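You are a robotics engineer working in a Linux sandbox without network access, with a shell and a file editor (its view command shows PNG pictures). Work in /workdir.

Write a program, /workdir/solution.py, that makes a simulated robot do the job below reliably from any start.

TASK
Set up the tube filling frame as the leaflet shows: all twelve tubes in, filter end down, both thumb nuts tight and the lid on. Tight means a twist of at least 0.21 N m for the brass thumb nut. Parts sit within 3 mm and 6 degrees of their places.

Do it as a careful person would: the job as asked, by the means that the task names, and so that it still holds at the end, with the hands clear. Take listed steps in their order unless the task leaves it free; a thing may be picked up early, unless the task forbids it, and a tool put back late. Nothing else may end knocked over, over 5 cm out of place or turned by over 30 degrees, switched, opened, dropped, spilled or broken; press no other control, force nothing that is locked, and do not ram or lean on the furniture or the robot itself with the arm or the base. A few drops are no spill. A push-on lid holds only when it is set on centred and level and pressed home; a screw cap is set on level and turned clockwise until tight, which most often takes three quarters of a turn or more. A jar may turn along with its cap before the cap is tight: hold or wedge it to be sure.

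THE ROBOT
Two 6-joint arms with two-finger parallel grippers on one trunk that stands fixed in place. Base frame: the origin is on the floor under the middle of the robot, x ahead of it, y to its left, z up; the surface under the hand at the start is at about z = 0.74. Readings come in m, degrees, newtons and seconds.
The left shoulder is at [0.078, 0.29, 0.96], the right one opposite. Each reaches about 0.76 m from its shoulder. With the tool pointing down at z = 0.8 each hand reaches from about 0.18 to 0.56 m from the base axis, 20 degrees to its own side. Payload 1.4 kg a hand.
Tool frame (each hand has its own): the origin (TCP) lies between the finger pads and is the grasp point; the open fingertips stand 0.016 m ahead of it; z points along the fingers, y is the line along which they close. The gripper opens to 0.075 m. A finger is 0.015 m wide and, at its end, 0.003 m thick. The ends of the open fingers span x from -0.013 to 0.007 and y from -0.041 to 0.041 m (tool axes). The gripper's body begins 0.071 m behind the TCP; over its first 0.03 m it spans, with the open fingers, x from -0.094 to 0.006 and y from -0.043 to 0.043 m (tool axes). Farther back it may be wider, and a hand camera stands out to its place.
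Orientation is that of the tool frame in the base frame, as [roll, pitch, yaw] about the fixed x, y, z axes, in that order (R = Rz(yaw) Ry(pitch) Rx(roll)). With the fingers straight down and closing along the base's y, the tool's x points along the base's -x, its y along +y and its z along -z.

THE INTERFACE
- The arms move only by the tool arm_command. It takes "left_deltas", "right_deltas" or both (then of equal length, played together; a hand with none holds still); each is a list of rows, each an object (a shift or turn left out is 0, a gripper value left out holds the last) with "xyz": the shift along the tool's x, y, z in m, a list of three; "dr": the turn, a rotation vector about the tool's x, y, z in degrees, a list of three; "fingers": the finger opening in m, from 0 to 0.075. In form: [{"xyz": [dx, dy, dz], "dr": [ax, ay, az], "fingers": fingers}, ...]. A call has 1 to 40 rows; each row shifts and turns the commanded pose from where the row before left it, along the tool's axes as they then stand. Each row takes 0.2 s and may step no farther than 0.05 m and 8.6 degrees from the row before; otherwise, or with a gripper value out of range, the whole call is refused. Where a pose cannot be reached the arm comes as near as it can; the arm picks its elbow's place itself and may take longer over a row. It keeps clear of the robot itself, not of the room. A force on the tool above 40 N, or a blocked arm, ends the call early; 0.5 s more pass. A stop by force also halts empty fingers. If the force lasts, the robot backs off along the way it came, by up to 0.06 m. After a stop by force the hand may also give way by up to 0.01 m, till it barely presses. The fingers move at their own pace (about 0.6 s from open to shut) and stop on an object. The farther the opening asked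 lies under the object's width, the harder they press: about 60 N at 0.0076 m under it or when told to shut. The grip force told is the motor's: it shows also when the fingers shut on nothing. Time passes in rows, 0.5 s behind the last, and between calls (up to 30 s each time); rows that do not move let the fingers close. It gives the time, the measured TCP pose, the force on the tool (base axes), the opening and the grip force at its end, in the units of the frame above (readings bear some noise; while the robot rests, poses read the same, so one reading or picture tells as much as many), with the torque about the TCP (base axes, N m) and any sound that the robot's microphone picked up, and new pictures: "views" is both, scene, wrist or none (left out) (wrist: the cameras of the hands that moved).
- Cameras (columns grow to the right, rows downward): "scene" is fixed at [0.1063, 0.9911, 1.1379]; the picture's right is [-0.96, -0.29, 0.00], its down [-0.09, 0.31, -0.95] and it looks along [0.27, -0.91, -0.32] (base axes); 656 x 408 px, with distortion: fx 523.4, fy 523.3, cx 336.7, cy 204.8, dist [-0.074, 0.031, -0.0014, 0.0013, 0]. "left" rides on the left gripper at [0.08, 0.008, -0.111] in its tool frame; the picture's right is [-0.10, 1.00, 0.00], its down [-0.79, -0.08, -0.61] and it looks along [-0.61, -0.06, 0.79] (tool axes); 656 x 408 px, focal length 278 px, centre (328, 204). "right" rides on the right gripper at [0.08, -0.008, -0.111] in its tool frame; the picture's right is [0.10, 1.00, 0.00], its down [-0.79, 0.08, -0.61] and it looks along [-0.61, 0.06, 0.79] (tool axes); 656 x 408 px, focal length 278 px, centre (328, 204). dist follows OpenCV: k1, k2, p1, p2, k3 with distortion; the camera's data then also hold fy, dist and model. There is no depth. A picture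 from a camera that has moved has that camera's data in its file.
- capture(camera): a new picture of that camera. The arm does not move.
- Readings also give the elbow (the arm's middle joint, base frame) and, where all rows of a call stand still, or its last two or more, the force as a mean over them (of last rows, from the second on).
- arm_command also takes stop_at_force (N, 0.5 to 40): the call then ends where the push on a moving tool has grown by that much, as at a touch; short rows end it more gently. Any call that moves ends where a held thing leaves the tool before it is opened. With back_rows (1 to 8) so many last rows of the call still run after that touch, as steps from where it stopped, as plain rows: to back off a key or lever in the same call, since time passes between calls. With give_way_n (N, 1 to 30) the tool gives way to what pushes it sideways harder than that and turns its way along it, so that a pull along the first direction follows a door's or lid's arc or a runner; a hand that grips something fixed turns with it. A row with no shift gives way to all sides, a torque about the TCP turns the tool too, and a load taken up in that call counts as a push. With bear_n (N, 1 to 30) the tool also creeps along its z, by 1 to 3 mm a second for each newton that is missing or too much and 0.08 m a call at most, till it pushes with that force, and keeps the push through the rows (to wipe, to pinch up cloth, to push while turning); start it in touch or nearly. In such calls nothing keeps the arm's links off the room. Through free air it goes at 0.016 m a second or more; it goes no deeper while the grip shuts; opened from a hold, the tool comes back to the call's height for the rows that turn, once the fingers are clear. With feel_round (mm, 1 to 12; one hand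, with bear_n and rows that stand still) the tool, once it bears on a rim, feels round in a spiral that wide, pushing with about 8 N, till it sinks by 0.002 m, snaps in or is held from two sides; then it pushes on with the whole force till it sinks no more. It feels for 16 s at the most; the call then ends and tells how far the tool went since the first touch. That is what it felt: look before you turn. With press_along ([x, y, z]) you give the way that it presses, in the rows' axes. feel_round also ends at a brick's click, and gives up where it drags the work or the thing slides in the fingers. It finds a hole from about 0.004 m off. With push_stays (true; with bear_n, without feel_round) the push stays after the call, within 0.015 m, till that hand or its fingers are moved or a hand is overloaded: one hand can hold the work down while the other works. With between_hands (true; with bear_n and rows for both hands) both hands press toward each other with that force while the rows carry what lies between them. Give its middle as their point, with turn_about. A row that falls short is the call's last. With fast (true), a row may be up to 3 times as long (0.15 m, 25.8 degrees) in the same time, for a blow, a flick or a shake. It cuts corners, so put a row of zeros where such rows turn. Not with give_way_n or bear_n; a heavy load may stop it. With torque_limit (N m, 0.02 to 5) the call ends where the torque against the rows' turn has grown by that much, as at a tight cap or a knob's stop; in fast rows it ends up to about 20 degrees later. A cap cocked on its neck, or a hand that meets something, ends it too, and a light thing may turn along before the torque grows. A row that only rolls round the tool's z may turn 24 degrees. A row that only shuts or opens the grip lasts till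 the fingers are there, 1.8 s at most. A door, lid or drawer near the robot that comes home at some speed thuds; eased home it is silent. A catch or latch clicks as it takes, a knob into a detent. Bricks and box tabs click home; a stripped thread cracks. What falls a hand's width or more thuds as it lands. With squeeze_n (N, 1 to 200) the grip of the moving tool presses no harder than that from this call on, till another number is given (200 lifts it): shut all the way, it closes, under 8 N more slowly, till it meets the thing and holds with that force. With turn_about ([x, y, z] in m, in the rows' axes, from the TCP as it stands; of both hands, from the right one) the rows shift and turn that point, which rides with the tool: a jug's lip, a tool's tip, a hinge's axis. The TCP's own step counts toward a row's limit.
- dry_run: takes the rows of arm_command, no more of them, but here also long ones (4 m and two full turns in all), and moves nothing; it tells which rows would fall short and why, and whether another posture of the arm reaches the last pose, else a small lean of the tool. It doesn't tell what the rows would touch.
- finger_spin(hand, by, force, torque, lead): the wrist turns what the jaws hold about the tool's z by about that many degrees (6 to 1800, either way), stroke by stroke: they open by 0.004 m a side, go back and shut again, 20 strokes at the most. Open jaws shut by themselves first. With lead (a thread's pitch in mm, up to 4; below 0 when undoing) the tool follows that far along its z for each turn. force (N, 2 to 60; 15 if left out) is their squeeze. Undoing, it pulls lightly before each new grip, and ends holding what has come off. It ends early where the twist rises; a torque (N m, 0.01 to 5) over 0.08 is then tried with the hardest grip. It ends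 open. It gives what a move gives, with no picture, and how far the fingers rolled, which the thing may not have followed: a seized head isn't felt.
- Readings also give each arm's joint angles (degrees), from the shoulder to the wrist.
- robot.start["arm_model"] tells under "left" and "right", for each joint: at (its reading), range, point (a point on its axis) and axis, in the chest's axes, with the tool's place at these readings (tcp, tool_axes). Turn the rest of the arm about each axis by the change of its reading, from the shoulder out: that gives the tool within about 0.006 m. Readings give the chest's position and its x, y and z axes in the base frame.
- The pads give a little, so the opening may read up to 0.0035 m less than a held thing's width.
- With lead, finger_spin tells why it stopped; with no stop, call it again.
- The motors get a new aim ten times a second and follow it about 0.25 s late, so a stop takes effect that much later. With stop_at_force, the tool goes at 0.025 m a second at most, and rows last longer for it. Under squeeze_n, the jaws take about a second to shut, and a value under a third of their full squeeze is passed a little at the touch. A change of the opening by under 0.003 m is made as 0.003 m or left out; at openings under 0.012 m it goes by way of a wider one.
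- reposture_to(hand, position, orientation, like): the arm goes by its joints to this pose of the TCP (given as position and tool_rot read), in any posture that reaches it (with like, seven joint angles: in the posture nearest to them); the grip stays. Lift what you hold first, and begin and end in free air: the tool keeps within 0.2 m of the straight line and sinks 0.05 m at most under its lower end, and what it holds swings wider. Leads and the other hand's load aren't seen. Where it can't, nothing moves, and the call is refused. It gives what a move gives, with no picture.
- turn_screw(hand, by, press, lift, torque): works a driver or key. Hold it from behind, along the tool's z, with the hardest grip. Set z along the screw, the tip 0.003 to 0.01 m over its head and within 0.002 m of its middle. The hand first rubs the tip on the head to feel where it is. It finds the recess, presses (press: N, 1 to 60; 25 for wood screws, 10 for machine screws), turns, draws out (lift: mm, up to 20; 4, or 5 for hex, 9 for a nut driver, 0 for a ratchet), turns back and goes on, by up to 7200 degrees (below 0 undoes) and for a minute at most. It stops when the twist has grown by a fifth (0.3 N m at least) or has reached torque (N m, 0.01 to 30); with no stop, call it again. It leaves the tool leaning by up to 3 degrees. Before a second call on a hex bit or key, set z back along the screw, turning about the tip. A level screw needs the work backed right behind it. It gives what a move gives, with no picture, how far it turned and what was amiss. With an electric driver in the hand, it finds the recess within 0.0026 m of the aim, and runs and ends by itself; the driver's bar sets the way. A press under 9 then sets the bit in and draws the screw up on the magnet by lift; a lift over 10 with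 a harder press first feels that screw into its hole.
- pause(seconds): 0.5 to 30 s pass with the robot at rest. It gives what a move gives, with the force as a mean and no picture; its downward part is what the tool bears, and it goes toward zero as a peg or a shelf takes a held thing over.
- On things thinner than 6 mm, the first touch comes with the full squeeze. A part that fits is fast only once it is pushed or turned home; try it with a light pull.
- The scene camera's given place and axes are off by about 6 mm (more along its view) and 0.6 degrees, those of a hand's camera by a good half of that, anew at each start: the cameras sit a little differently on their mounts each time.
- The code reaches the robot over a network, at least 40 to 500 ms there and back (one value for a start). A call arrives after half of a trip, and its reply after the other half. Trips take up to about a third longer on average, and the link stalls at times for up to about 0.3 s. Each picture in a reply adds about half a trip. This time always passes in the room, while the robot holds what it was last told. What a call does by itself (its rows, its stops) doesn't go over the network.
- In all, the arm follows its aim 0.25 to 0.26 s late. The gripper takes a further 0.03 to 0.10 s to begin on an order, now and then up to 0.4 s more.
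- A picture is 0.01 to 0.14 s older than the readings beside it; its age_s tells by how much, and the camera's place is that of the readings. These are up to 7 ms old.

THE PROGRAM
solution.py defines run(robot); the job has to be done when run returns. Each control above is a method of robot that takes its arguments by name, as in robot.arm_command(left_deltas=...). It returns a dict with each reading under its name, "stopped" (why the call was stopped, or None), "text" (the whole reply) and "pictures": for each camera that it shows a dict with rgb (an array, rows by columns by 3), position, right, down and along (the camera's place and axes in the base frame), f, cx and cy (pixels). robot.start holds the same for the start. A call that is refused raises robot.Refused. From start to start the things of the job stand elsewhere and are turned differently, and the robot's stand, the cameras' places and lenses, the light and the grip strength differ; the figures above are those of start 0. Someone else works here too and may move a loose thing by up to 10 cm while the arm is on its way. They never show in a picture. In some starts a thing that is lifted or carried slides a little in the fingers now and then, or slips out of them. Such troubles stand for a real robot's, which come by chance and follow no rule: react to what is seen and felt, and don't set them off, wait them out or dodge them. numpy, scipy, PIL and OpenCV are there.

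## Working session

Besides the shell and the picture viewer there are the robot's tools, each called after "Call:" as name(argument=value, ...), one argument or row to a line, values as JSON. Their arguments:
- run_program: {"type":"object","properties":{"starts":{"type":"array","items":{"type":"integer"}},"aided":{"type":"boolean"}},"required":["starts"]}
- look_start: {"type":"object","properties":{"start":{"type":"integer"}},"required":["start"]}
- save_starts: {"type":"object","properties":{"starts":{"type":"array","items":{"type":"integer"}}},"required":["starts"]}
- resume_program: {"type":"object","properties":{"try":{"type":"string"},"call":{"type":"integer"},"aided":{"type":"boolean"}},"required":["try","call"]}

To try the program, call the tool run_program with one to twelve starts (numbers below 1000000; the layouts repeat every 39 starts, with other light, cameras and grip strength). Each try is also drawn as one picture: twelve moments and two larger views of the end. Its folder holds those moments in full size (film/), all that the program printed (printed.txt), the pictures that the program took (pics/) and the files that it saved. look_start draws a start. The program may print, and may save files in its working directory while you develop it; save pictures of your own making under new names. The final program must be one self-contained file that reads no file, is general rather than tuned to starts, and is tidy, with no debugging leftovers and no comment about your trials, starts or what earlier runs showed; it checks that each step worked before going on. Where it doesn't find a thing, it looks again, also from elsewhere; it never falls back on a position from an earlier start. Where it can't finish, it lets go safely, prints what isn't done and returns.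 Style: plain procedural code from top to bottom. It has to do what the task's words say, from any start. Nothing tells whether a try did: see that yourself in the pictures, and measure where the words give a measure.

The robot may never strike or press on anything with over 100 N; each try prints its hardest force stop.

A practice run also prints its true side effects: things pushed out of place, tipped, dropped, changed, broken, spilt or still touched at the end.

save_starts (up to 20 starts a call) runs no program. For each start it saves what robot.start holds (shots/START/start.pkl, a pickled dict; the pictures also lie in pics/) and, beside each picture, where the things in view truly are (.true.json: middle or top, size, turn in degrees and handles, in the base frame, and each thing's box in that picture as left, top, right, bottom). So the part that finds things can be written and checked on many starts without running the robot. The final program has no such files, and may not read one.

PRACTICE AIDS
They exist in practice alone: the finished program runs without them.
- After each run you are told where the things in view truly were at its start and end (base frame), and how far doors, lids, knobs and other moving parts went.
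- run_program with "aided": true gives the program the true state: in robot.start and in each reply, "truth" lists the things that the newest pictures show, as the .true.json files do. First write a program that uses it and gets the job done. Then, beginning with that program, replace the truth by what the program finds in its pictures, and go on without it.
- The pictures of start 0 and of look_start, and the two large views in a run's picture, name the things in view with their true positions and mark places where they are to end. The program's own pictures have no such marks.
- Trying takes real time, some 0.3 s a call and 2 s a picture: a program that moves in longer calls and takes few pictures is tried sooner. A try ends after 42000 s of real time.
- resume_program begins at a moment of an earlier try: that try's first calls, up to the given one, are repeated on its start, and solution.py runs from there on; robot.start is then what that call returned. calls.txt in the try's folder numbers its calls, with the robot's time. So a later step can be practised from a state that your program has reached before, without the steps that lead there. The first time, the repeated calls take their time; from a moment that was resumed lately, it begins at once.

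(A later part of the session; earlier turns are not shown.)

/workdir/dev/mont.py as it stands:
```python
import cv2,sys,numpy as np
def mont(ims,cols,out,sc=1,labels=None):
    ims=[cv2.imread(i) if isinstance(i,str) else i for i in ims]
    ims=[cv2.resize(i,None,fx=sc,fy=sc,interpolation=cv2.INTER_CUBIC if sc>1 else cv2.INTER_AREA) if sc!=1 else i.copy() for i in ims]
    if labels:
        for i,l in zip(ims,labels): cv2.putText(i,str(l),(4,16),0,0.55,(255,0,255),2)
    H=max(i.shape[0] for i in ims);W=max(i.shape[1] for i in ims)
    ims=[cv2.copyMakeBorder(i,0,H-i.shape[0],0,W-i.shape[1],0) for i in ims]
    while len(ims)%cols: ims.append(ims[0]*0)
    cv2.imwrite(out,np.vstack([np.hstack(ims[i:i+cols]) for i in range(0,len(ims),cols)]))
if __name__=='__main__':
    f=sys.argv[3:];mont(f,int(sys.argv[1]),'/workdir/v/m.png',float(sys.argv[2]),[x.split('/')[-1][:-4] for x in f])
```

```bash
cd /workdir; cat src/a_core.py
```

```text
"""Set up the tube filling frame: pad, block, twelve tubes, sleeves, tray, thumb nuts and lid.

Lengths are in mm, angles in radians, and z counts from the table top. One Kalman filter holds the errors of both
arms and the poses of all parts; every picture of a hand camera corrects it by the parts' edges.
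"""
import itertools

import cv2
import numpy as np
from scipy.spatial.transform import Rotation

DEG = np.pi / 180
TABLE_HEIGHT = 740.0
SIDE = {"left": 1, "right": -1}
OTHER = {"left": "right", "right": "left"}
S = {}

# ---------------------------------------------------------------- rigid motions


def shift(x=0.0, y=0.0, z=0.0):
    x, y, z = np.broadcast_arrays(x, y, z)
    pose = np.tile(np.eye(4), x.shape + (1, 1))
    pose[..., 0, 3], pose[..., 1, 3], pose[..., 2, 3] = x, y, z
    return pose


def turn(axis, angle):
    pose = np.tile(np.eye(4), np.shape(angle) + (1, 1))
    i, j = (axis + 1) % 3, (axis + 2) % 3
    pose[..., i, i] = pose[..., j, j] = np.cos(angle)
    pose[..., j, i], pose[..., i, j] = np.sin(angle), -np.sin(angle)
    return pose


def flat(x, y, yaw=0.0):
    return shift(x, y) @ turn(2, yaw)


def inverse(pose):
    result = pose.copy()
    result[..., :3, :3] = np.swapaxes(pose[..., :3, :3], -1, -2)
    result[..., :3, 3] = -(pose[..., None, :3, 3] @ pose[..., :3, :3])[..., 0, :]
    return result


def apply(pose, points):
    points = np.asarray(points, float)
    if points.ndim == 1:
        return pose[..., :3, :3] @ points + pose[..., :3, 3]
    return points @ np.swapaxes(pose[..., :3, :3], -1, -2) + pose[..., None, :3, 3]


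def to_pose(step):
    pose = shift(*step[3:])
    pose[:3, :3] = cv2.Rodrigues(np.array(step[:3], float))[0]
    return pose


def to_step(pose):
    return np.r_[Rotation.from_matrix(pose[:3, :3]).as_rotvec(), pose[:3, 3]]


def adjoint(pose):
    matrix = np.zeros((6, 6))
    matrix[:3, :3] = matrix[3:, 3:] = pose[:3, :3]
    matrix[3:, :3] = np.cross(pose[:3, 3], pose[:3, :3].T).T
    return matrix


def length(vectors):
    return np.linalg.norm(vectors, axis=-1)


def unit(vectors):
    return vectors / (length(vectors)[..., None] + 1e-12)


def heading(pose):
    return np.arctan2(pose[..., 1, 0], pose[..., 0, 0])


def wrap(angle, period=2 * np.pi):
    return (angle + period / 2) % period - period / 2


def spread(turns, shifts):
    """Six standard deviations from degrees and mm."""
    return np.r_[np.broadcast_to(turns, 3) * DEG, np.broadcast_to(shifts, 3)]


# ---------------------------------------------------------------- arms

SHOULDER = {hand: shift(60, 300 * side, 220) for hand, side in SIDE.items()}
LINKS = (shift(), shift(20), shift(0, 0, 264), shift(-60, 0, 245), shift(0, 0, 74), shift())
AXES = (2, 1, 1, 1, 0, 2)
WRIST_TO_TCP = shift(44, 0, 166.3)
JOINT_LOW = np.array([-125, -80, -90, -84, -84, -113]) * DEG
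# near the straight arm a degree of the elbow gives little reach, so there it counts for less room
ELBOW_ROOM = np.array([(-60, 14, 22, 31.5, 52, 165), (-120, -5.5, -4, 0, 16, 129)]) * DEG
JOINT_HIGH = np.array([125, 112, 165, 84, 84, 113]) * DEG
LINK_MASSES = [(1, (0, 0, 130), 1.4), (2, (-50, 0, 120), 1.0), (3, (20, 0, 50), 0.45), (4, (0, 0, 30), 0.4),
               (5, (5, 0, 80), 0.65)]
OFFSET, SAG, STAND, MOUNT, PLAY = (slice(i, i + 6) for i in range(0, 30, 6))
ARM_SLOT = {"left": slice(0, 30), "right": slice(30, 60)}
PLAY_SPREAD = np.array([0.08, 0.07, 0.07, 0.14, 0.14, 0.22]) * DEG
ARM_MEAN = np.r_[np.array([0, 0.3, 0, 0, 0, 0, 0, 0.04, 0.04, 0.65, 0.9, 0.3, 0, -0.85, 0]) * DEG, np.zeros(15)]
ARM_SPREAD = np.r_[np.array([1, 0.6, 0.8, 3, 2, 3, 0.01, 0.04, 0.04, 0.3, 0.4, 0.3]) * DEG,
                   spread(0.3, (8, 5, 3)), spread(0.35, 4), PLAY_SPREAD]


def link_frames(hand, joints):
    frames, pose = [], SHOULDER[hand]
    for i in range(6):
        pose = pose @ LINKS[i] @ turn(AXES[i], joints[..., i])
        frames.append(pose)
    return frames + [pose @ WRIST_TO_TCP]


def ideal_joints(hand, pose):
    """Joint angles of a faultless arm for tool poses. Out of reach, the elbow's angle falls on below its range."""
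    wrist = inverse(SHOULDER[hand]) @ pose @ inverse(WRIST_TO_TCP)
    azimuth = np.arctan2(wrist[..., 1, 3], wrist[..., 0, 3])
    local = turn(2, -azimuth) @ wrist
    pitch = np.arctan2(local[..., 0, 2], local[..., 2, 2]) % (2 * np.pi)
    out, up = local[..., 0, 3] - 20 - 74 * np.sin(pitch), local[..., 2, 3] - 74 * np.cos(pitch)
    upper, fore = 264, np.hypot(60, 245)
    cosine = (out ** 2 + up ** 2 - upper ** 2 - fore ** 2) / (2 * upper * fore)
    bend = np.arccos(cosine.clip(-1, 1))
    shoulder = np.arctan2(out, up) - np.arctan2(fore * np.sin(bend), upper + fore * np.cos(bend))
    elbow = bend + np.arctan2(60, 245) - np.maximum(cosine - 1, 0)
    return np.stack([azimuth, shoulder, elbow, pitch - shoulder - elbow, -np.arcsin(local[..., 1, 2].clip(-1, 1)),
                     np.arctan2(local[..., 1, 0], local[..., 1, 1])], -1)


def gravity_torques(hand, joints, masses):
    frames, torques = link_frames(hand, joints), np.zeros(6)
    origins, axes = np.array(frames)[:6, :3, 3], np.array(frames)[range(6), :3, AXES]
    for link, point, mass in masses:
        levers = apply(frames[link], point) - origins
        torques[:link + 1] += 0.00981 * mass * (levers[:, 0] * axes[:, 1] - levers[:, 1] * axes[:, 0])[:link + 1]
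    return torques


def loads(hand):
    return [(6, S["pose"][name][:3, 3], MASS[kind(name)]) for name in children(hand)]


def weight_torques(hand, joints):
    return gravity_torques(hand, joints, LINK_MASSES + loads(hand))


def stand_error(hand):
    return SHOULDER[hand] @ to_pose(S["arms"][ARM_SLOT[hand]][STAND]) @ inverse(SHOULDER[hand])


def true_tool(hand, joints):
    """The tool's true pose at these joint readings, and how it depends on the filter's state."""
    errors, torques, stand = S["arms"][ARM_SLOT[hand]], weight_torques(hand, joints), stand_error(hand)
    frames = [stand @ f for f in link_frames(hand, joints + errors[OFFSET] + errors[SAG] * torques + errors[PLAY])]
    axes = np.array([frames[i][:3, AXES[i]] for i in range(6)])
    twists = np.c_[axes, np.cross([f[:3, 3] for f in frames[:6]], axes)].T
    jacobian = np.zeros((6, len(S["cov"])))
    jacobian[:, ARM_SLOT[hand]] = np.c_[twists, twists * torques, adjoint(SHOULDER[hand]), np.zeros((6, 6)), twists]
    return frames[6], jacobian


def true_camera(view):
    hand = view["hand"]
    pose, jacobian = true_tool(hand, view["joints"])
    pose = pose @ S["mount"][hand] @ to_pose(S["arms"][ARM_SLOT[hand]][MOUNT])
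    jacobian[:, ARM_SLOT[hand]][:, MOUNT] = adjoint(pose)
    return pose, jacobian


def tool(hand):
    return true_tool(hand, S["joints"][hand])[0]


def true_joints(hand, poses):
    return ideal_joints(hand, inverse(stand_error(hand)) @ poses)


def joint_room(hand, angles):
    """How far true joint angles lie inside their limits."""
    readings = angles - S["arms"][ARM_SLOT[hand]][OFFSET]
    room = np.minimum(readings - JOINT_LOW, JOINT_HIGH - readings).min(-1)
    return np.minimum(room, np.interp(angles[..., 2], *ELBOW_ROOM))


def readings_at(hand, angles):
    errors = S["arms"][ARM_SLOT[hand]]
    joints = angles - errors[OFFSET] - errors[PLAY]
    return joints - errors[SAG] * weight_torques(hand, joints)


def joints_for(hand, pose):
    """The joint readings at which the tool truly has this pose."""
    return readings_at(hand, true_joints(hand, pose))


# ---------------------------------------------------------------- parts

WOOD, BLUE, RED, BRASS, YELLOW, CORK, PALE, PAPER, BLACK, LIGHT, ANY = range(11)
POSTS = (-112, 112)
POST_TOP = 151
BLOCK_HOLES = [(28 * i - 70, y) for i in range(6) for y in (-14, 14)]
RACK_HOLES = [(32 * i - 80, y) for i in range(6) for y in (-18, 18)]
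# form, colour, x, y, half length or radius, half width, bottom and top; a plate shows only the outline of its top,
# and a wall only the outer side of that
SOLIDS = {
    "base": [("box", BLUE, 0, 0, 134.7, 39.4, 0.8, 14.5)] + [("rod", ANY, x, 0, 4, 4, 15, 149.6) for x in POSTS],
    "pad": [("box", RED, 0, 0, 128, 28, 0.5, 8)],
    "block": [("box", PALE, 0, 0, 128, 28, 0.6, 30)],
    "rack": [("box", ANY, 0, 0, 100, 37, 0, 29.5)],
    "tube": [("rod", PAPER, 0, 0, 3.92, 3.92, 30, 100), ("rod", CORK, 0, 0, 3.92, 3.92, 0, 30)],
    "sleeve": [("rod", BLACK, 0, 0, 11, 11, 0.3, 71)],
    "tray": [("plate", PALE, 0, 0, 127.8, 27.6, 0, 8.5)]
    + [("wall", PALE, 0, y, 88, 1.4, 9, 22.4) for y in (-26.4, 26.4)]
    + [("wall", ANY, x, 0, 1.2, 25, 9, 22.4) for x in (-86.2, 86.2)],
    "nut": [("rod", BRASS, 0, 0, 14.25, 14.25, 16, 27), ("rod", BRASS, 0, 0, 9, 9, 0, 16)],
    "lid": [("plate", YELLOW, 0, 0, 88, 28, 0, 10), ("rod", BLACK, 0, 0, 9.9, 9.9, 10, 29.3)],
}
# x, y, radius and height of the holes' mouths
HOLES = {
    "pad": [(x, 0, 4.6, 7.5) for x in POSTS],
    "block": [(x, 0, 4.4, 29) for x in POSTS] + [(x, y, 4.3, 28.9) for x, y in BLOCK_HOLES],
    "sleeve": [(0, 0, 4.6, 71)],
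    "tray": [(x, 0, 4.2, 8.6) for x in POSTS] + [(x, y, 8.8, 8.6) for x, y in BLOCK_HOLES],
    "nut": [(0, 0, 4.5, 27)],
}
MASS = {"base": 0, "pad": 0.13, "block": 0.45, "tube": 0, "sleeve": 0.03, "tray": 0.35, "nut": 0.06, "lid": 0.06}
TUBES = [f"tube {i + 1}" for i in range(12)]
SLEEVES, NUTS = ["sleeve 1", "sleeve 2"], ["nut 1", "nut 2"]
PARTS = ["base", "pad", "lid", "block", "tray", "rack"] + NUTS + SLEEVES + TUBES
PART_SLOT = {name: slice(60 + 6 * i, 66 + 6 * i) for i, name in enumerate(PARTS)}
LONG_PARTS = ("pad", "block", "tray")


def kind(name):
    return name.split()[0]


def children(parent):
    return [name for name, holder in S["parent"].items() if holder == parent]


def family(name):
    return [name] + [member for child in children(name) for member in family(child)]


def where(name):
    """A part's pose in the room. Each pose is kept relative to what carries the part."""
    if name is None:
        return np.eye(4)
    if name in SIDE:
        return tool(name)
    return where(S["parent"][name]) @ S["pose"][name]


def where_with_jacobian(name):
    if name is None:
        return np.eye(4), np.zeros((6, len(S["cov"])))
    if name in SIDE:
        return true_tool(name, S["joints"][name])
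    pose, jacobian = where_with_jacobian(S["parent"][name])
    pose = pose @ S["pose"][name]
    jacobian[:, PART_SLOT[name]] = adjoint(pose)
    return pose, jacobian


def loosen(name, deviations, frame=None):
    """Add doubt to a part's pose, given about the axes of a frame in the room (by default level, at the part)."""
    pose = where(name)
    if frame is None:
        frame = flat(pose[0, 3], pose[1, 3], heading(pose)) @ shift(0, 0, pose[2, 3])
    factor = adjoint(inverse(pose) @ frame) * deviations
    S["cov"][PART_SLOT[name], PART_SLOT[name]] += factor @ factor.T


def set_pose(name, parent, pose, deviations, frame=None):
    S["parent"][name], S["pose"][name] = parent, inverse(where(parent)) @ pose
    S["cov"][PART_SLOT[name]] = S["cov"][:, PART_SLOT[name]] = 0
    loosen(name, deviations, frame)


def on_table(degrees, distance):
    return spread((0.05, 0.05, degrees), (distance, distance, 0.2))


def correct(change):
    S["arms"] += change[:60]
    for name in S["pose"]:
        S["pose"][name] = S["pose"][name] @ to_pose(change[PART_SLOT[name]])


def age_filter(hand, travel, amount=1):
    """The play in the joints changes when the arm moves."""
    keep = np.exp(-travel / (12 * DEG))
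    slot = np.arange(60)[ARM_SLOT[hand]]
    play, offset = slot[PLAY], slot[OFFSET]
    S["arms"][play] *= keep
    S["cov"][play] *= keep
    S["cov"][:, play] *= keep
    S["cov"][play, play] += (1 - keep ** 2) * (amount * PLAY_SPREAD) ** 2
    S["cov"][offset, offset] += (1 - keep ** 2) * (0.2 * PLAY_SPREAD) ** 2


def note_readings(reply):
    S["reply"] = reply
    for hand in SIDE:
        pose = shift(*(1000 * np.array(reply[hand + "_position"]) - (0, 0, TABLE_HEIGHT)))
        pose[:3, :3] = Rotation.from_euler("xyz", reply[hand + "_tool_rot"], degrees=True).as_matrix()
        joints = ideal_joints(hand, pose)
        if hand in S["joints"]:
            travel = length(joints - S["joints"][hand])
            age_filter(hand, travel + min(10 * travel, 1.5 * DEG))
        S["joints"][hand], S["opening"][hand] = joints, 1000 * reply[hand + "_opening"]


def begin(robot):
    S.clear()
    S.update(robot=robot, arms=np.tile(ARM_MEAN, 2), parent={}, pose={}, joints={}, opening={}, mount={}, fits={},
             cov=np.diag(np.r_[ARM_SPREAD, ARM_SPREAD, np.zeros(6 * len(PARTS))] ** 2),
             wood={hand: np.array([0.19, 0.29, 5.0]) for hand in SIDE})
    note_readings(robot.start)
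    S.update(aim=dict(S["joints"]), slack={hand: np.zeros(6) for hand in SIDE}, inland=None, doubted=set(), last={},
             bias={hand: np.zeros(6) for hand in SIDE}, lead={}, hold={}, random=np.random.default_rng(0))
    for hand in SIDE:
        picture = robot.start["pictures"][hand]
        camera = shift(*(1000 * np.array(picture["position"]) - (0, 0, TABLE_HEIGHT)))
        camera[:3, :3] = Rotation.from_matrix(np.array([picture[k] for k in ("right", "down", "along")]).T).as_matrix()
        S["mount"][hand] = inverse(link_frames(hand, S["joints"][hand])[6]) @ camera
```

```bash
cd /workdir; cat src/c_space.py src/d_move.py; cat dev/harness.py; cat dev/dbg.py
```

```text
# ---------------------------------------------------------------- free space

CELL, GRID_CORNER, GRID_SHAPE = 2.0, np.array([-100.0, -800.0]), (550, 850)
GRID = np.dstack([*(GRID_CORNER[:, None, None] + CELL * np.indices(GRID_SHAPE)), np.zeros(GRID_SHAPE)])
# margins sideways and upward: for grasps, for narrow ways, for wide ways, and round the centres of the arm's balls
MARGINS = ((4, 0.9), (12, 12), (24, 25), (56, 55))
SMALL_PARTS_TOP = 60
HAND_BALLS = np.array([(-44, 0, -120, 45), (-45, 0, -60, 68), (-12, 0, -10, 45), (45, 0, -120, 25), (88, 0, -120, 25)])
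BALL_RADII = np.r_[[radius for _, _, radius in ARM_BALLS], HAND_BALLS[:, 3]]


def cells(points):
    index = ((points[..., :2] - GRID_CORNER) / CELL + 0.5).astype(int)
    return index[..., 0].clip(0, GRID_SHAPE[0] - 1), index[..., 1].clip(0, GRID_SHAPE[1] - 1)


def distance_from(mask):
    return CELL * cv2.distanceTransform((~mask).astype(np.uint8), cv2.DIST_L2, 5)


def lattice(low, high, spacing):
    """Points on the faces of a box."""
    axes = [np.linspace(a, b, int(np.ceil((b - a) / spacing)) + 1) for a, b in zip(low, high)]
    points = np.stack(np.meshgrid(*axes), -1).reshape(-1, 3)
    return points[((points == low) | (points == high)).any(1)]


def solid_points(solid):
    form, _, x, y, half_x, half_y, bottom, top = solid
    if form != "rod":
        return lattice((x - half_x, y - half_y, bottom), (x + half_x, y + half_y, top), 14)
    return np.array([(x + half_x * np.cos(a), y + half_y * np.sin(a), z) for a in np.arange(12) * np.pi / 6
                     for z in np.linspace(bottom, top, 4)])


PART_POINTS = {part: [solid_points(solid) for solid in solids] for part, solids in SOLIDS.items()}
BODY_POINTS = np.vstack([lattice(low, high, 11) for low, high in HAND_BOXES])
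FINGER_POINTS = np.array([(x, y, z) for z in (16, 12, 8, 3, -2, -8, -14, -21, -29, -37, -45, -53, -61)
                          for front, back, thickness in [[np.interp(-z, -FINGER[:, 0], row) for row in FINGER.T[1:]]]
                          for x in np.linspace(back, front, 2 + int((front - back) / 9)) for y in (0, thickness)])


def hand_points(hand, opening):
    finger = FINGER_POINTS + (0, opening / 2, 0)
    return np.vstack([finger, finger * (1, -1, 1), BODY_POINTS * (1, SIDE[hand], 1)])


def part_points(name):
    """Points on a part and on all that it carries, in its own frame."""
    return np.vstack(PART_POINTS[kind(name)] + [apply(S["pose"][child], part_points(child)) for child in children(name)])


def carrier(name):
    """The hand that carries a part, or None."""
    return name if name is None or name in SIDE else carrier(S["parent"][name])


def part_heights(names):
    heights = np.zeros(GRID_SHAPE, np.float32)
    shapes = [apply(where(name), points) for name in names for points in PART_POINTS[kind(name)]]
    for points in sorted(shapes, key=lambda shape: shape[:, 2].max()):
        hull = cv2.convexHull(((points[:, :2] - GRID_CORNER)[:, ::-1] * 16 / CELL).round().astype(np.int32))
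        cv2.fillConvexPoly(heights, hull, float(points[:, 2].max()), shift=4)
    return heights


def standing(skip=()):
    return [name for name in S["pose"] if carrier(name) is None and name not in skip]


def with_robot(heights):
    x, y = GRID[..., 0], GRID[..., 1]
    return np.where(x > 170, heights, np.where((x < 100) & (abs(y) < 70), 900, 150)).astype(np.float32)


def map_table(views):
    """Find the bare table by its wood. What stands behind it is taken to be tall, the more so the farther back."""
    votes, chances = np.zeros((2,) + GRID_SHAPE)
    for view in views:
        points = apply(inverse(view["camera"]), GRID)
        index = pixel_index(view, project(view, points))
        seen = (points[..., 2] > 50) & (length(points) < 2.8 * view["camera"][2, 3]) & ~known_pixels(view, ())[index]
        votes += seen & (view["maps"][WOOD][index] > 0.6)
        chances += seen
    wood = (votes > 0.3 * chances) | (distance_from(part_heights(standing()) > 0) < 12)
    wood = distance_from(distance_from(distance_from(wood) > 3) > 12) < 9
    contours = cv2.findContours(wood.astype(np.uint8), cv2.RETR_EXTERNAL, cv2.CHAIN_APPROX_NONE)[0]
    bare = cv2.fillPoly(np.zeros(GRID_SHAPE, np.uint8), [max(contours, key=cv2.contourArea)], 1) > 0
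    behind = ~bare & (bare.cumsum(0) > 0)
    aside = ~bare.any(0)
    heights = np.where(behind, np.minimum(100 + 2.5 * distance_from(~behind), 300), 110 * aside)
    S.update(ground=with_robot(heights), inland=distance_from(~bare) - distance_from(bare), chances=chances)


def obstacles(skip=()):
    """For each margin, the height that a point has to keep."""
    heights, maps, reached = np.maximum(S["ground"], part_heights(standing(skip))), [], 0
    disc = np.hypot(*np.indices((5, 5)) - 2) < 2.3
    for sideways, upward in MARGINS:
        heights, reached = cv2.dilate(heights, disc.astype(np.uint8), iterations=(sideways - reached) // 4), sideways
        maps.append(np.maximum(heights, SMALL_PARTS_TOP * (sideways == 24)) + upward)
    return maps


def balls(hand, angles):
    centres = [arm_balls(hand, angles), apply(link_frames(hand, angles)[6], HAND_BALLS[:, :3])]
    return apply(stand_error(hand), np.concatenate(centres, -2))


def tool_poses(hand, angles):
    return stand_error(hand) @ link_frames(hand, angles)[6]


def angles_now(hand):
    return true_joints(hand, tool(hand))


def crowding(hand, angles, points, maps, level):
    """For rows of joint angles, how many of these tool points and of the arm's balls come too near to things."""
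    places = apply(tool_poses(hand, angles).astype(np.float32), points)
    centres = balls(hand, angles)[:, :len(ARM_BALLS)]
    lower = np.where((points[:, 2] < -10) & (level == 0), 4, 0)
    at_shoulder = (length(places[..., :2] - SHOULDER[hand][:2, 3]) < 95) & (places[..., 2] < 290)
    return ((at_shoulder | (places[..., 2] - lower < maps[level][cells(places)])).sum(1)
            + (centres[..., 2] < maps[3][cells(centres)]).sum(1))


def arm_gap(hand, angles):
    """For rows of joint angles, the gap to the other arm and to what that carries."""
    other = OTHER[hand]
    held = [apply(where(name), part_points(name)[::9]) for name in children(other)]
    centres = np.vstack([balls(other, angles_now(other))] + held)
    radii = np.r_[BALL_RADII, np.zeros(len(centres) - len(BALL_RADII))]
    return (length(balls(hand, angles)[:, :, None] - centres) - BALL_RADII[:, None] - radii).min((1, 2))


def line(start, end, step=3 * DEG):
    return np.linspace(start, end, 2 + int(abs(end - start).max() / step))


def straight(hand, start, end):
    """Joint angles along a straight way of the tool."""
    step = to_step(inverse(start) @ end)
    count = 2 + int(length(step[3:]) / 8 + length(step[:3]) / (3 * DEG))
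    return true_joints(hand, np.array([start @ to_pose(share * step) for share in np.linspace(0, 1, count)]))


def way_out(hand, pose, points, maps, level):
    """The way from a pose up into free air, as joint angles. Where it has to, it bends toward the shoulder."""
    rises, inward = np.arange(0, 240, 8), unit(SHOULDER[hand][:2, 3] - pose[:2, 3])
    room = min(0, joint_room(hand, true_joints(hand, pose)))
    bends = ((0, 0), (0.25, 40), (0.25, 16), (0.7, 40), (0.7, 16), (1.5, 40), (0.7, 0))
    for least_room, (slope, knee) in itertools.product((room - 0.2 * DEG, room - 2.5 * DEG), bends):
        angles = true_joints(hand, shift(*np.outer(inward, slope * np.maximum(rises - knee, 0)), rises) @ pose)
        angles = angles[np.cumprod(joint_room(hand, angles) > least_room) > 0]
        free = np.flatnonzero(crowding(hand, angles, points, maps, level) == 0)
        if len(free) and not (slope and crowding(hand, angles[1 + knee // 8:free[0] + 1], points, maps, 0).any()):
            return angles[:free[0] + 1]
    return None


def connect(hand, start, end, points, maps, level):
    """Legs in joint space from one free posture to another, found by growing a random tree from each."""
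    least_gap = min(60, *arm_gap(hand, np.array([start, end])) - 1)

    def free(first, second):
        angles = line(first, second, 2 * DEG)
        return all((crowding(hand, some, points, maps, level) == 0).all() and (arm_gap(hand, some) > least_gap).all()
                   for some in (angles[::-5], angles))

    def nearest(tree, angles):
        return tree[length((np.array([way[-1] for way in tree]) - angles) * (1, 1, 1, 0.6, 0.5, 0.3)).argmin()]

    trees, random = ([[start]], [[end]]), np.random.default_rng(0)
    way = [start, end] if free(start, end) else None
    for attempt in range(0 if way else 900):
        target = start + random.uniform(-0.2, 1.2) * (end - start) + random.normal((0, -0.4, 0, 0, 0, 0), 0.3)
        target[3] = np.pi - random.uniform(-10, 55) * DEG - target[1] - target[2]
        branch = nearest(trees[attempt % 2], target)
        target = branch[-1] + (target - branch[-1]) * min(1, random.uniform(0.1, 0.9) / length(target - branch[-1]))
        if joint_room(hand, target) > 0 and free(branch[-1], target):
            trees[attempt % 2].append(branch + [target])
            other = nearest(trees[1 - attempt % 2], target)
            if free(target, other[-1]):
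                way = (branch + [target] + other[::-1])[::-1 if attempt % 2 else 1]
                break
    legs = []
    while way and len(way) > 1:
        last = next((i for i in range(len(way) - 1, 1, -1) if free(way[0], way[i])), 1)
        legs, way = legs + [line(way[0], way[last])], way[last:]
    return legs


def ways(hand, poses, opening):
    """For wide margins and then for narrow ones: the ways out of these poses, with what is needed to join them."""
    maps = obstacles()
    held = [apply(S["pose"][name], part_points(name)) for name in children(hand)]
    points = np.vstack([hand_points(hand, opening)] + held)
    for level in (2, 1):
        legs = [way_out(hand, pose, points, maps, level) for pose in poses]
        if all(leg is not None for leg in legs):
            yield legs, (points, maps, level)


def above(hand, pose, opening):
    """The nearest pose in free air over this one."""
    for (leg,), _ in ways(hand, [pose], opening):
        return tool_poses(hand, leg[-1])
    raise RuntimeError(f"no free air over the {hand} hand's goal")


def route(hand, goal, opening):
    """Legs in joint space that take the hand and its load out, across and down to a pose."""
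    for (out, back), space in ways(hand, (tool(hand), goal), opening):
        across = connect(hand, out[-1], back[-1], *space)
        if across:
            return [out] + across + [back[::-1]]
    raise RuntimeError(f"no free way for the {hand} hand")


# ---------------------------------------------------------------- moving

FRICTION = np.array([0.03, 0.22, 0.1, 0.4, 0.36, 0.45]) * DEG
STIFFNESS = np.array([80, 80, 80, 10, 10, 10])
ELBOW_SCATTER = 0.22 * DEG


def pointing(x, y, z, yaw, tilt=0, lean=0):
    """A tool pose with the fingers down, tilted away from the camera and leaning toward one finger (degrees)."""
    return shift(x, y, z) @ turn(2, yaw * DEG) @ turn(1, (180 - tilt) * DEG) @ turn(0, lean * DEG)


def command(hand, aims, fingers=None, look=False, **options):
    """Send rows that lead the commanded pose through these joint readings."""
    for start in range(0, len(aims), 40):
        poses = link_frames(hand, np.vstack([S["aim"][hand], aims[start:start + 40]]))[6]
        steps = [to_step(step) for step in inverse(poses[:-1]) @ poses[1:]]
        rows = [dict(xyz=(step[3:] / 1000).round(7).tolist(), dr=(step[:3] / DEG).round(5).tolist()) for step in steps]
        if fingers is not None and start == 0:
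            rows[0]["fingers"] = fingers / 1000
        views = "wrist" if look and start + 40 >= len(aims) else "none"
        reply = S["robot"].arm_command(**{hand + "_deltas": rows}, views=views, **options)
        note_readings(reply)
        S["aim"][hand] = aims[start:start + 40][-1]
        if reply["stopped"] or "out of reach" in reply["text"]:
            S["aim"][hand], S["slack"][hand], S["bias"][hand] = S["joints"][hand], np.zeros(6), np.zeros(6)
            raise RuntimeError(reply["stopped"] or "out of reach")
    return picture(hand, reply["pictures"]) if look else None


def picture(hand, pictures=()):
    if hand not in pictures:
        pictures = S["robot"].capture(camera=hand)["pictures"]
    return make_view(hand, pictures[hand])


def set_fingers(hand, opening, rows=2, look=False, **options):
    return command(hand, np.tile(S["aim"][hand], (rows, 1)), opening, look, **options)


def timed(hand, leg, speed):
    """One posture for each row of a leg, easing in and out."""
    poses = link_frames(hand, leg)[6]
    turns = np.arccos((((poses[1:, :3, :3] * poses[:-1, :3, :3]).sum((1, 2)) - 1) / 2).clip(-1, 1))
    gaps = np.maximum(length(np.diff(poses[:, :3, 3], axis=0)) / speed, turns / (min(7.5, 0.4 * speed) * DEG))
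    gaps = np.maximum(gaps, abs(np.diff(leg, axis=0)).max(1) / (8 * DEG))
    progress = np.r_[0, np.cumsum(gaps + 1e-9)]
    for count in itertools.count(1):
        paces = np.minimum(1, np.minimum(np.arange(count) + 1, count - np.arange(count)) / 3)
        if paces.sum() >= progress[-1]:
            marks = np.cumsum(paces) / paces.sum() * progress[-1]
            return np.array([np.interp(marks, progress, column) for column in leg.T]).T


def drive(hand, readings, bias=None, rest=1, **options):
    """Move through joint readings, the first being the present ones, aiming ahead of the joints' friction.

    The aim keeps its present offset from the readings, unless another is given for the end.
    """
    offset, slack, aims = S["aim"][hand] - S["slack"][hand] - readings[0], S["slack"][hand], []
    offsets = np.linspace(offset, offset if bias is None else bias, len(readings))
    for before, after, offset in zip(readings, readings[1:], offsets[1:]):
        slack = np.where(abs(after - before) > 0.01 * DEG, FRICTION * np.sign(after - before), slack)
        aims.append(after + offset + slack)
    S["slack"][hand] = slack
    return command(hand, np.array(aims + aims[-1:] * rest), **options)


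def droop(hand, joints):
    """How far the aim has to lie beyond these readings to bear the hand's load."""
    return -gravity_torques(hand, joints, loads(hand)) / STIFFNESS


def learn_bias(hand):
    """At rest in free air, note how far the readings stay behind the aim."""
    lag = S["aim"][hand] - S["slack"][hand] - S["joints"][hand] - droop(hand, S["joints"][hand])
    S["bias"][hand] = (S["bias"][hand] + lag.clip(-3 * DEG, 3 * DEG)) / 2


def follow(hand, legs, speeds=40, afresh=False, **options):
    """Move along legs of true joint angles at so many mm a row. Afresh, the aim sheds what a touch has added."""
    angles = np.vstack([legs[0][:1]] + [timed(hand, *each) for each in zip(legs, np.broadcast_to(speeds, len(legs)))])
    if joint_room(hand, angles).min() < min(-4 * DEG, joint_room(hand, angles[0]) - 3 * DEG):
        raise RuntimeError(f"the {hand} arm can't reach there")
    readings = np.array([readings_at(hand, each) for each in angles])
    return drive(hand, readings, S["bias"][hand] + droop(hand, readings[-1]) if afresh else None, **options)


def slide(hand, goal, speed=12, **options):
    """Move the tool straight to a pose."""
    return follow(hand, [straight(hand, tool(hand), goal)], speed, **options)


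def travel(hand, goal, opening=None, look=False):
    """Move the tool to a pose by a free way, slowly near things. The fingers change their opening only in free air."""
    legs = route(hand, goal, S["opening"][hand] if opening is None else max(opening, S["opening"][hand]))
    legs = [(leg, speed) for leg, speed in zip(legs, [24] + [30 if children(hand) else 42] * (len(legs) - 2) + [16])
            if abs(leg[-1] - leg[0]).max() > 0.02 * DEG]
    if opening is not None and abs(opening - S["opening"][hand]) > 2 and len(legs) > 1:
        follow(hand, *zip(legs.pop(0)), rest=0)
    if not legs:
        return set_fingers(hand, opening, look=look)
    view = follow(hand, *zip(*legs), True, rest=2, fingers=opening, look=look)
    learn_bias(hand)
    return view


def levers(hand, point):
    """How a point of the tool moves with each joint."""
    pose, jacobian = true_tool(hand, S["joints"][hand])
    twists = jacobian[:, ARM_SLOT[hand]][:, OFFSET]
    return np.cross(twists[:3].T, apply(pose, point)).T + twists[3:]


def bear(hand, force, point=(0, 0, 0)):
    """Stay in place and push with a force in N, by aiming as far beyond as the soft joints give."""
    joints = S["joints"][hand]
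    bias = S["bias"][hand] + droop(hand, joints) + force @ levers(hand, point) / 1000 / STIFFNESS
    drive(hand, np.tile(joints, (6, 1)), bias)


def creep(hand, point, miss):
    """Shift a point of the tool a little, sparing the sticky wrist joints."""
    change = np.pad(np.linalg.solve(levers(hand, point)[:, :3], miss), (0, 3))
    if not abs(change).max() < 15 * DEG:
        raise RuntimeError(f"the {hand} hand is far from its aim")
    drive(hand, S["joints"][hand] + np.linspace(0, change, 2 + int(length(miss) / 4)), rest=0)


def settle(hand, goal, point=(0, 0, 0), within=1.0, turned=1.5):
    """Correct the tool till a point of it is where the goal has it. Gives whether it was there already.

    The elbow comes to rest somewhere else after every move, so its share of the miss is only partly made up for.
    """
    for attempt in range(5):
        miss, scatter = apply(goal, point) - apply(tool(hand), point), ELBOW_SCATTER * levers(hand, point)[:, 2]
        weighted = np.linalg.solve(within ** 2 * np.diag([1, 1, 4]) + np.outer(scatter, scatter), miss)
        if length(to_step(inverse(tool(hand)) @ goal)[:3]) > turned * DEG and attempt < 3:
            slide(hand, goal, 4, rest=2)
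        elif miss @ weighted > 1:
            creep(hand, point, 0.9 * miss - 0.35 * scatter * (scatter @ weighted))
        else:
            return attempt == 0
    return False


def park(hand):
    goal = pointing(230, 440 * SIDE[hand], 270, 35 * SIDE[hand])
    if length(tool(hand)[:3, 3] - goal[:3, 3]) > 40:
        travel(hand, goal)


# ---------------------------------------------------------------- looking

# x, y, z, yaw, tilt and lean of the left hand; the right one mirrors them
SURVEY = ((290, 130, 245, -5, 0, 0), (440, 110, 215, -20, 18, 0), (480, 330, 215, -70, 15, -12),
          (520, 380, 215, 15, 22, 0), (340, 230, 215, 60, 0, 10), (280, 440, 235, -10, -6, 0))


def fit_all(view):
    return {name: fit(view, name) for name in list(S["pose"])}


def missing():
    return [name for name in PARTS[:10] if name not in S["pose"]]


def survey():
    """Look over the table with both hands, find all parts and learn the errors of the arms."""
    S["ground"] = with_robot(160)
    for hand in SIDE:
        fit(make_view(hand, S["robot"].start["pictures"][hand]), hand)
    for hand in SIDE:
        fit(set_fingers(hand, 0, 5, look=True, squeeze_n=10), hand)
    prior, views = remember(), []
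    park("right")
    for hand, side in SIDE.items():
        for x, y, z, yaw, tilt, lean in SURVEY[::side]:
            views.append(travel(hand, pointing(x, side * y, z, side * yaw, tilt, side * lean), look=True))
        park(hand)
    for number, play in enumerate((8, 4, 1, 1)):
        S["fits"].clear()
        for view in views:
            age_filter(view["hand"], np.inf, play)
            fit_all(view)
            for name in missing():
                if name in ("block", "pad", "lid", "base") and number < 3:
                    note_camera(view)
                    detect([view], name)
            note_camera(view)
        if number == 2:
            map_table(views)
            for name in missing():
                detect(views, name)
        else:
            solve_afresh(views, prior, max(1, play / 2))
    map_table(views)


"""dev wrapper: logs calls, snapshots the state at each picture, traces functions"""
import pickle,shutil,time,sys,importlib.util,traceback,numpy as np,cv2,os,glob
np.set_printoptions(precision=1,suppress=True,linewidth=200)
TRUE={'filling frame base':'base','red rubber pad':'pad','white tube block':'block','black sleeve':'sleeve','cork-tipped tube':'tube','funnel tray':'tray','yellow lid':'lid','brass thumb nut':'nut','wooden tube rack':'rack'}
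class Proxy:
    def __init__(s,robot,m): s.r=robot;s.m=m;s.n=0;s.start=robot.start;s.Refused=robot.Refused;s.f=open('log.pkl','wb');s.t=0
    def __getattr__(s,k):
        def call(**a):
            r=getattr(s.r,k)(**a);s.n+=1;s.t=r.get('time_s',s.t)
            pickle.dump(dict(n=s.n,call=k,args=a,reply={x:y for x,y in r.items() if x not in('pictures','arm_model')},aim=dict(s.m.S['aim']),slack=dict(s.m.S['slack'])),s.f);s.f.flush()
            odd=[l for l in r.get('text','').split('\n') if l and not l.startswith(('left_','right_','chest','time_s','taken','truth','stops so far')) and 'joints allow' not in l and 'picture' not in l and 'camera' not in l]
            if odd: s.m.trace('  !',' | '.join(odd).replace('(the readings are from after the stop); the commanded pose is now the measured one','')[:200])
            return r
        return call
def state(m): 
    S=m.S;return {k:(S[k].astype(np.float32) if k=='cov' else S[k]) for k in S if k not in('robot','fits','ground','inland','chances','reply','views')}
def brief(a):
    if isinstance(a,np.ndarray):
        if a.shape==(4,4): return f'<{a[0,3]:.0f},{a[1,3]:.0f},{a[2,3]:.0f}>'
        return np.array2string(a,precision=1) if a.size<5 else f'#{len(a)}'
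    if isinstance(a,dict): return '{}' if 'shown' not in a else ''
    if isinstance(a,(list,tuple)): return '('+','.join(brief(x) for x in a[:4])+')'
    if callable(a): return getattr(a,'__name__','f')
    if isinstance(a,(float,np.floating)): return f'{a:.1f}'
    return str(a)
TRACED='persist draw_in pick put_in_frame put_on_table tow haul thread let_go locate search tighten stroke watch_over recover grip forget detect tow_or_clear'.split()
def load(robot,src='/workdir/dev/main.py'):
    shutil.copy(src,'main_used.py');sp=importlib.util.spec_from_file_location('main','main_used.py');m=importlib.util.module_from_spec(sp);sp.loader.exec_module(m)
    P=Proxy(robot,m);tf=open('trace.txt','w');os.makedirs('snap',exist_ok=True);os.makedirs('ck',exist_ok=True);m.count=0;depth=[0]
    def trace(*a): print(f'c{P.n} p{m.count} t{P.t:.0f}',' '*depth[0],*a,file=tf,flush=True)
    m.trace=trace;mv=m.make_view
    def make_view(hand,pic):
        m.count+=1;cv2.imwrite(f'snap/{m.count:03d}.png',pic['rgb'][...,::-1])
        pickle.dump(dict(S=state(m),hand=hand,call=P.n,pic={k:v for k,v in pic.items() if k!='rgb'},truth=m.S['reply'].get('truth')),open(f'snap/{m.count:03d}.pkl','wb'))
        return mv(hand,pic)
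    m.make_view=make_view;mt=m.map_table
    def map_table(v):
        mt(v);np.savez_compressed('table.npz',**{k:m.S[k].astype(np.float16) for k in('ground','inland','chances')})
    m.map_table=map_table
    def wrap(name):
        f=getattr(m,name)
        def g(*a,**k):
            if name=='detect' and not m.S.get('surveyed'): return f(*a,**k)
            trace(name,*[brief(x) for x in a]);depth[0]+=1
            if name=='persist': m.S['surveyed']=1;pickle.dump(dict(S=state(m),done=list(m.done)),open(f'ck/{P.n}.pkl','wb'))
            try: r=f(*a,**k)
            except RuntimeError as e:
                if not getattr(e,'told',0): trace('RAISE',str(e)[:70]);e.told=1
                raise
            finally: depth[0]-=1
            if name in('grip','haul','stroke'): h=a[0];R=m.S['reply'];trace(' =',r,f"open {m.S['opening'][h]:.1f} {'grip' if name=='grip' else 'G'} {R[h+'_finger_force']} F",R[h+'_contact_force'],'T',R[h+'_torque'])
            if name=='detect': trace(' =',round(r,2))
            return r
        g.__name__=name;setattr(m,name,g)
    for n in TRACED:
        if hasattr(m,n): wrap(n)
    ob=m.observe
    def observe(v):
        r=ob(v);sh=lambda s:' '.join(sorted(n.replace(' ','').replace('tube','t').replace('sleeve','s') for n in s))
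        bad=set(m.S['pose'])-v['shown']-v['hidden'];held=''
        for h in m.SIDE:
            for n in m.children(h):
                held+=f" held {n} {'ok' if n in v['shown'] else 'hid' if n in v['hidden'] else 'BAD'} {brief(m.where(n)[:3,3])}"
        trace(' see',v['hand'][0],len(v['shown']),'bad:',sh(bad),held);return r
    m.observe=observe
    se=m.seat_errors
    def seat_errors(name,seat):
        r=se(name,seat);h=m.carrier(name);k=m.kind(name);d=m.where(name)[:3,3]-(m.where(m.SEATS[k][0])@seat)[:3,3]-(0,0,m.SEATS[k][3])
        rad=m.unit((m.where(name)-m.SHOULDER[h])[:3,3]*(1,1,0));B=np.array([rad,np.cross((0,0,1),rad),(0,0,1)])
        trace(' err',k,B@d,f'side {r[0]:.1f} top {r[1]-m.SEATS[k][3]:.1f}','F',(B@m.S['reply'][h+'_contact_force']));return r
    m.seat_errors=seat_errors
    m.done=[]
    if os.environ.get('SKIPLOST','1')=='1':
        srch=m.search
        def search(name):
            if m.kind(name)!='tube': return srch(name)
            trace('LOST',name);m.set_pose(name,'block',m.where('block')@m.shift(0,-300,-900),m.spread(.1,.1))
        m.search=search
    return m,P
def save(m,name='end.pkl'): pickle.dump(state(m),open(name,'wb'))
def restore(m,P,run,call):
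    d=pickle.load(open(f'/workdir/runs/{run}/ck/{call}.pkl','rb'));m.S.clear();m.S.update(d['S']);m.S.setdefault('lead',{});m.S.update(robot=P,fits={},cov=m.S['cov'].astype(float))
    shutil.copy(f'/workdir/runs/{run}/table.npz','table.npz');m.S.update({k:v.astype(np.float32) for k,v in np.load('table.npz').items()})
    m.note_readings(P.start);m.done[:]=d['done'];P.n=call
def job(robot,upto=None,resume=None,before=None,tubes=12,tight=True):
    m,P=load(robot)
    if resume: restore(m,P,*resume)
    else: m.begin(P)
    if upto: m.STEPS=m.STEPS[:m.STEPS.index(upto)+1]
    m.STEPS=[x for x in m.STEPS if x not in m.TUBES[tubes:] and (tight or not x.startswith('tight'))]
    m.print=lambda *a:m.trace('PRINT',' '.join(map(str,a))[:50])
    try:
        if before: before(m,P)
        m.assemble(m.done)
    except RuntimeError as e: print('FAILED',e)
    except Exception: print(traceback.format_exc()[-900:])
    save(m);print('done to',m.done[-1:],P.n,'calls',round(P.t),'s',round(time.process_time()),'cpu',sum('Trying' in l for l in open('trace.txt')),'retries')
    return m,P
import cv2,numpy as np,pickle,time
import main as m
from mont import mont
np.set_printoptions(precision=2,suppress=True,linewidth=170)
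def overlay(view,sc=1,names=None,label=''):
    im=view['rgb'].astype(np.uint8)[...,::-1].copy()
    e=cv2.Canny(view['mask'].astype(np.uint8)*255,1,2)>0;im[e]=(255,255,0)
    if sc!=1: im=cv2.resize(im,None,fx=sc,fy=sc,interpolation=cv2.INTER_CUBIC)
    C=m.true_camera(view)[0];B=m.occluders(C)
    for n in names or m.S['pose']:
        L=m.outline(view,n,m.inverse(C)@m.where(n),B)
        if not len(L['pixels']): continue
        o,f=m.find_edges(view,L,2)
        for u,g in zip(L['pixels'],f&(abs(o)<1)): cv2.circle(im,tuple(np.int32(((u+.5)*sc-.5)*8)),6,(0,255,0) if g else (255,0,255),-1,cv2.LINE_AA,3)
    if label: cv2.putText(im,label,(4,im.shape[0]-8),0,.5,(0,255,255),1)
    return im
def planar(n):
    M=m.where(n);return np.r_[M[:3,3],np.degrees(m.heading(M))]
def loadstate(run,name='end.pkl'):
    d=pickle.load(open(f'/workdir/runs/{run}/{name}','rb'));st=d.get('S',d)
    m.S.clear();m.S.update(st);m.S['cov']=m.S['cov'].astype(float);m.S['fits']={};m.S['inland']=None
    try: m.S.update({k:v.astype(np.float32) for k,v in np.load(f'/workdir/runs/{run}/table.npz').items()})
    except Exception: pass
    return d
def snap(run,n):
    d=loadstate(run,f'snap/{n:03d}.pkl');return m.make_view(d['hand'],dict(d['pic'],rgb=cv2.imread(f'/workdir/runs/{run}/snap/{n:03d}.png')[...,::-1]))
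COL=dict(base=(200,90,40),pad=(40,40,220),block=(255,255,255),rack=(90,160,210),tube=(0,0,0),sleeve=(20,20,20),tray=(170,170,170),nut=(0,150,200),lid=(0,230,255))
def topview(label='',marks=()):
    g=m.S['ground'];im=np.dstack([np.clip(150-g*.4,0,255)]*3).astype(np.uint8);im[m.S['inland']>0]=(120,170,140)
    P=lambda p:((np.array(p)[...,:2]-m.GRID_CORNER)[...,::-1]/m.CELL).round().astype(np.int32)
    for n in sorted(m.S['pose'],key=lambda n:m.where(n)[2,3]):
        for pts in m.PART_POINTS[m.kind(n)]:
            h=cv2.convexHull(P(m.apply(m.where(n),pts)));cv2.fillConvexPoly(im,h,COL[m.kind(n)]);cv2.polylines(im,[h],True,(60,60,60),1)
    for h in m.SIDE:
        for r in (490,534,690): cv2.circle(im,P(m.SHOULDER[h][:3,3]),int(r/2),(255,255,0) if r<600 else (255,0,255),1)
    for n,pose,c in marks:
        cv2.polylines(im,[cv2.convexHull(P(m.apply(pose,m.PART_POINTS[m.kind(n)][0])))],True,c,1)
    im=np.ascontiguousarray(im[::-1,::-1][20:420,50:750]);cv2.putText(im,str(label),(4,16),0,.55,(0,255,255),1);return im
```

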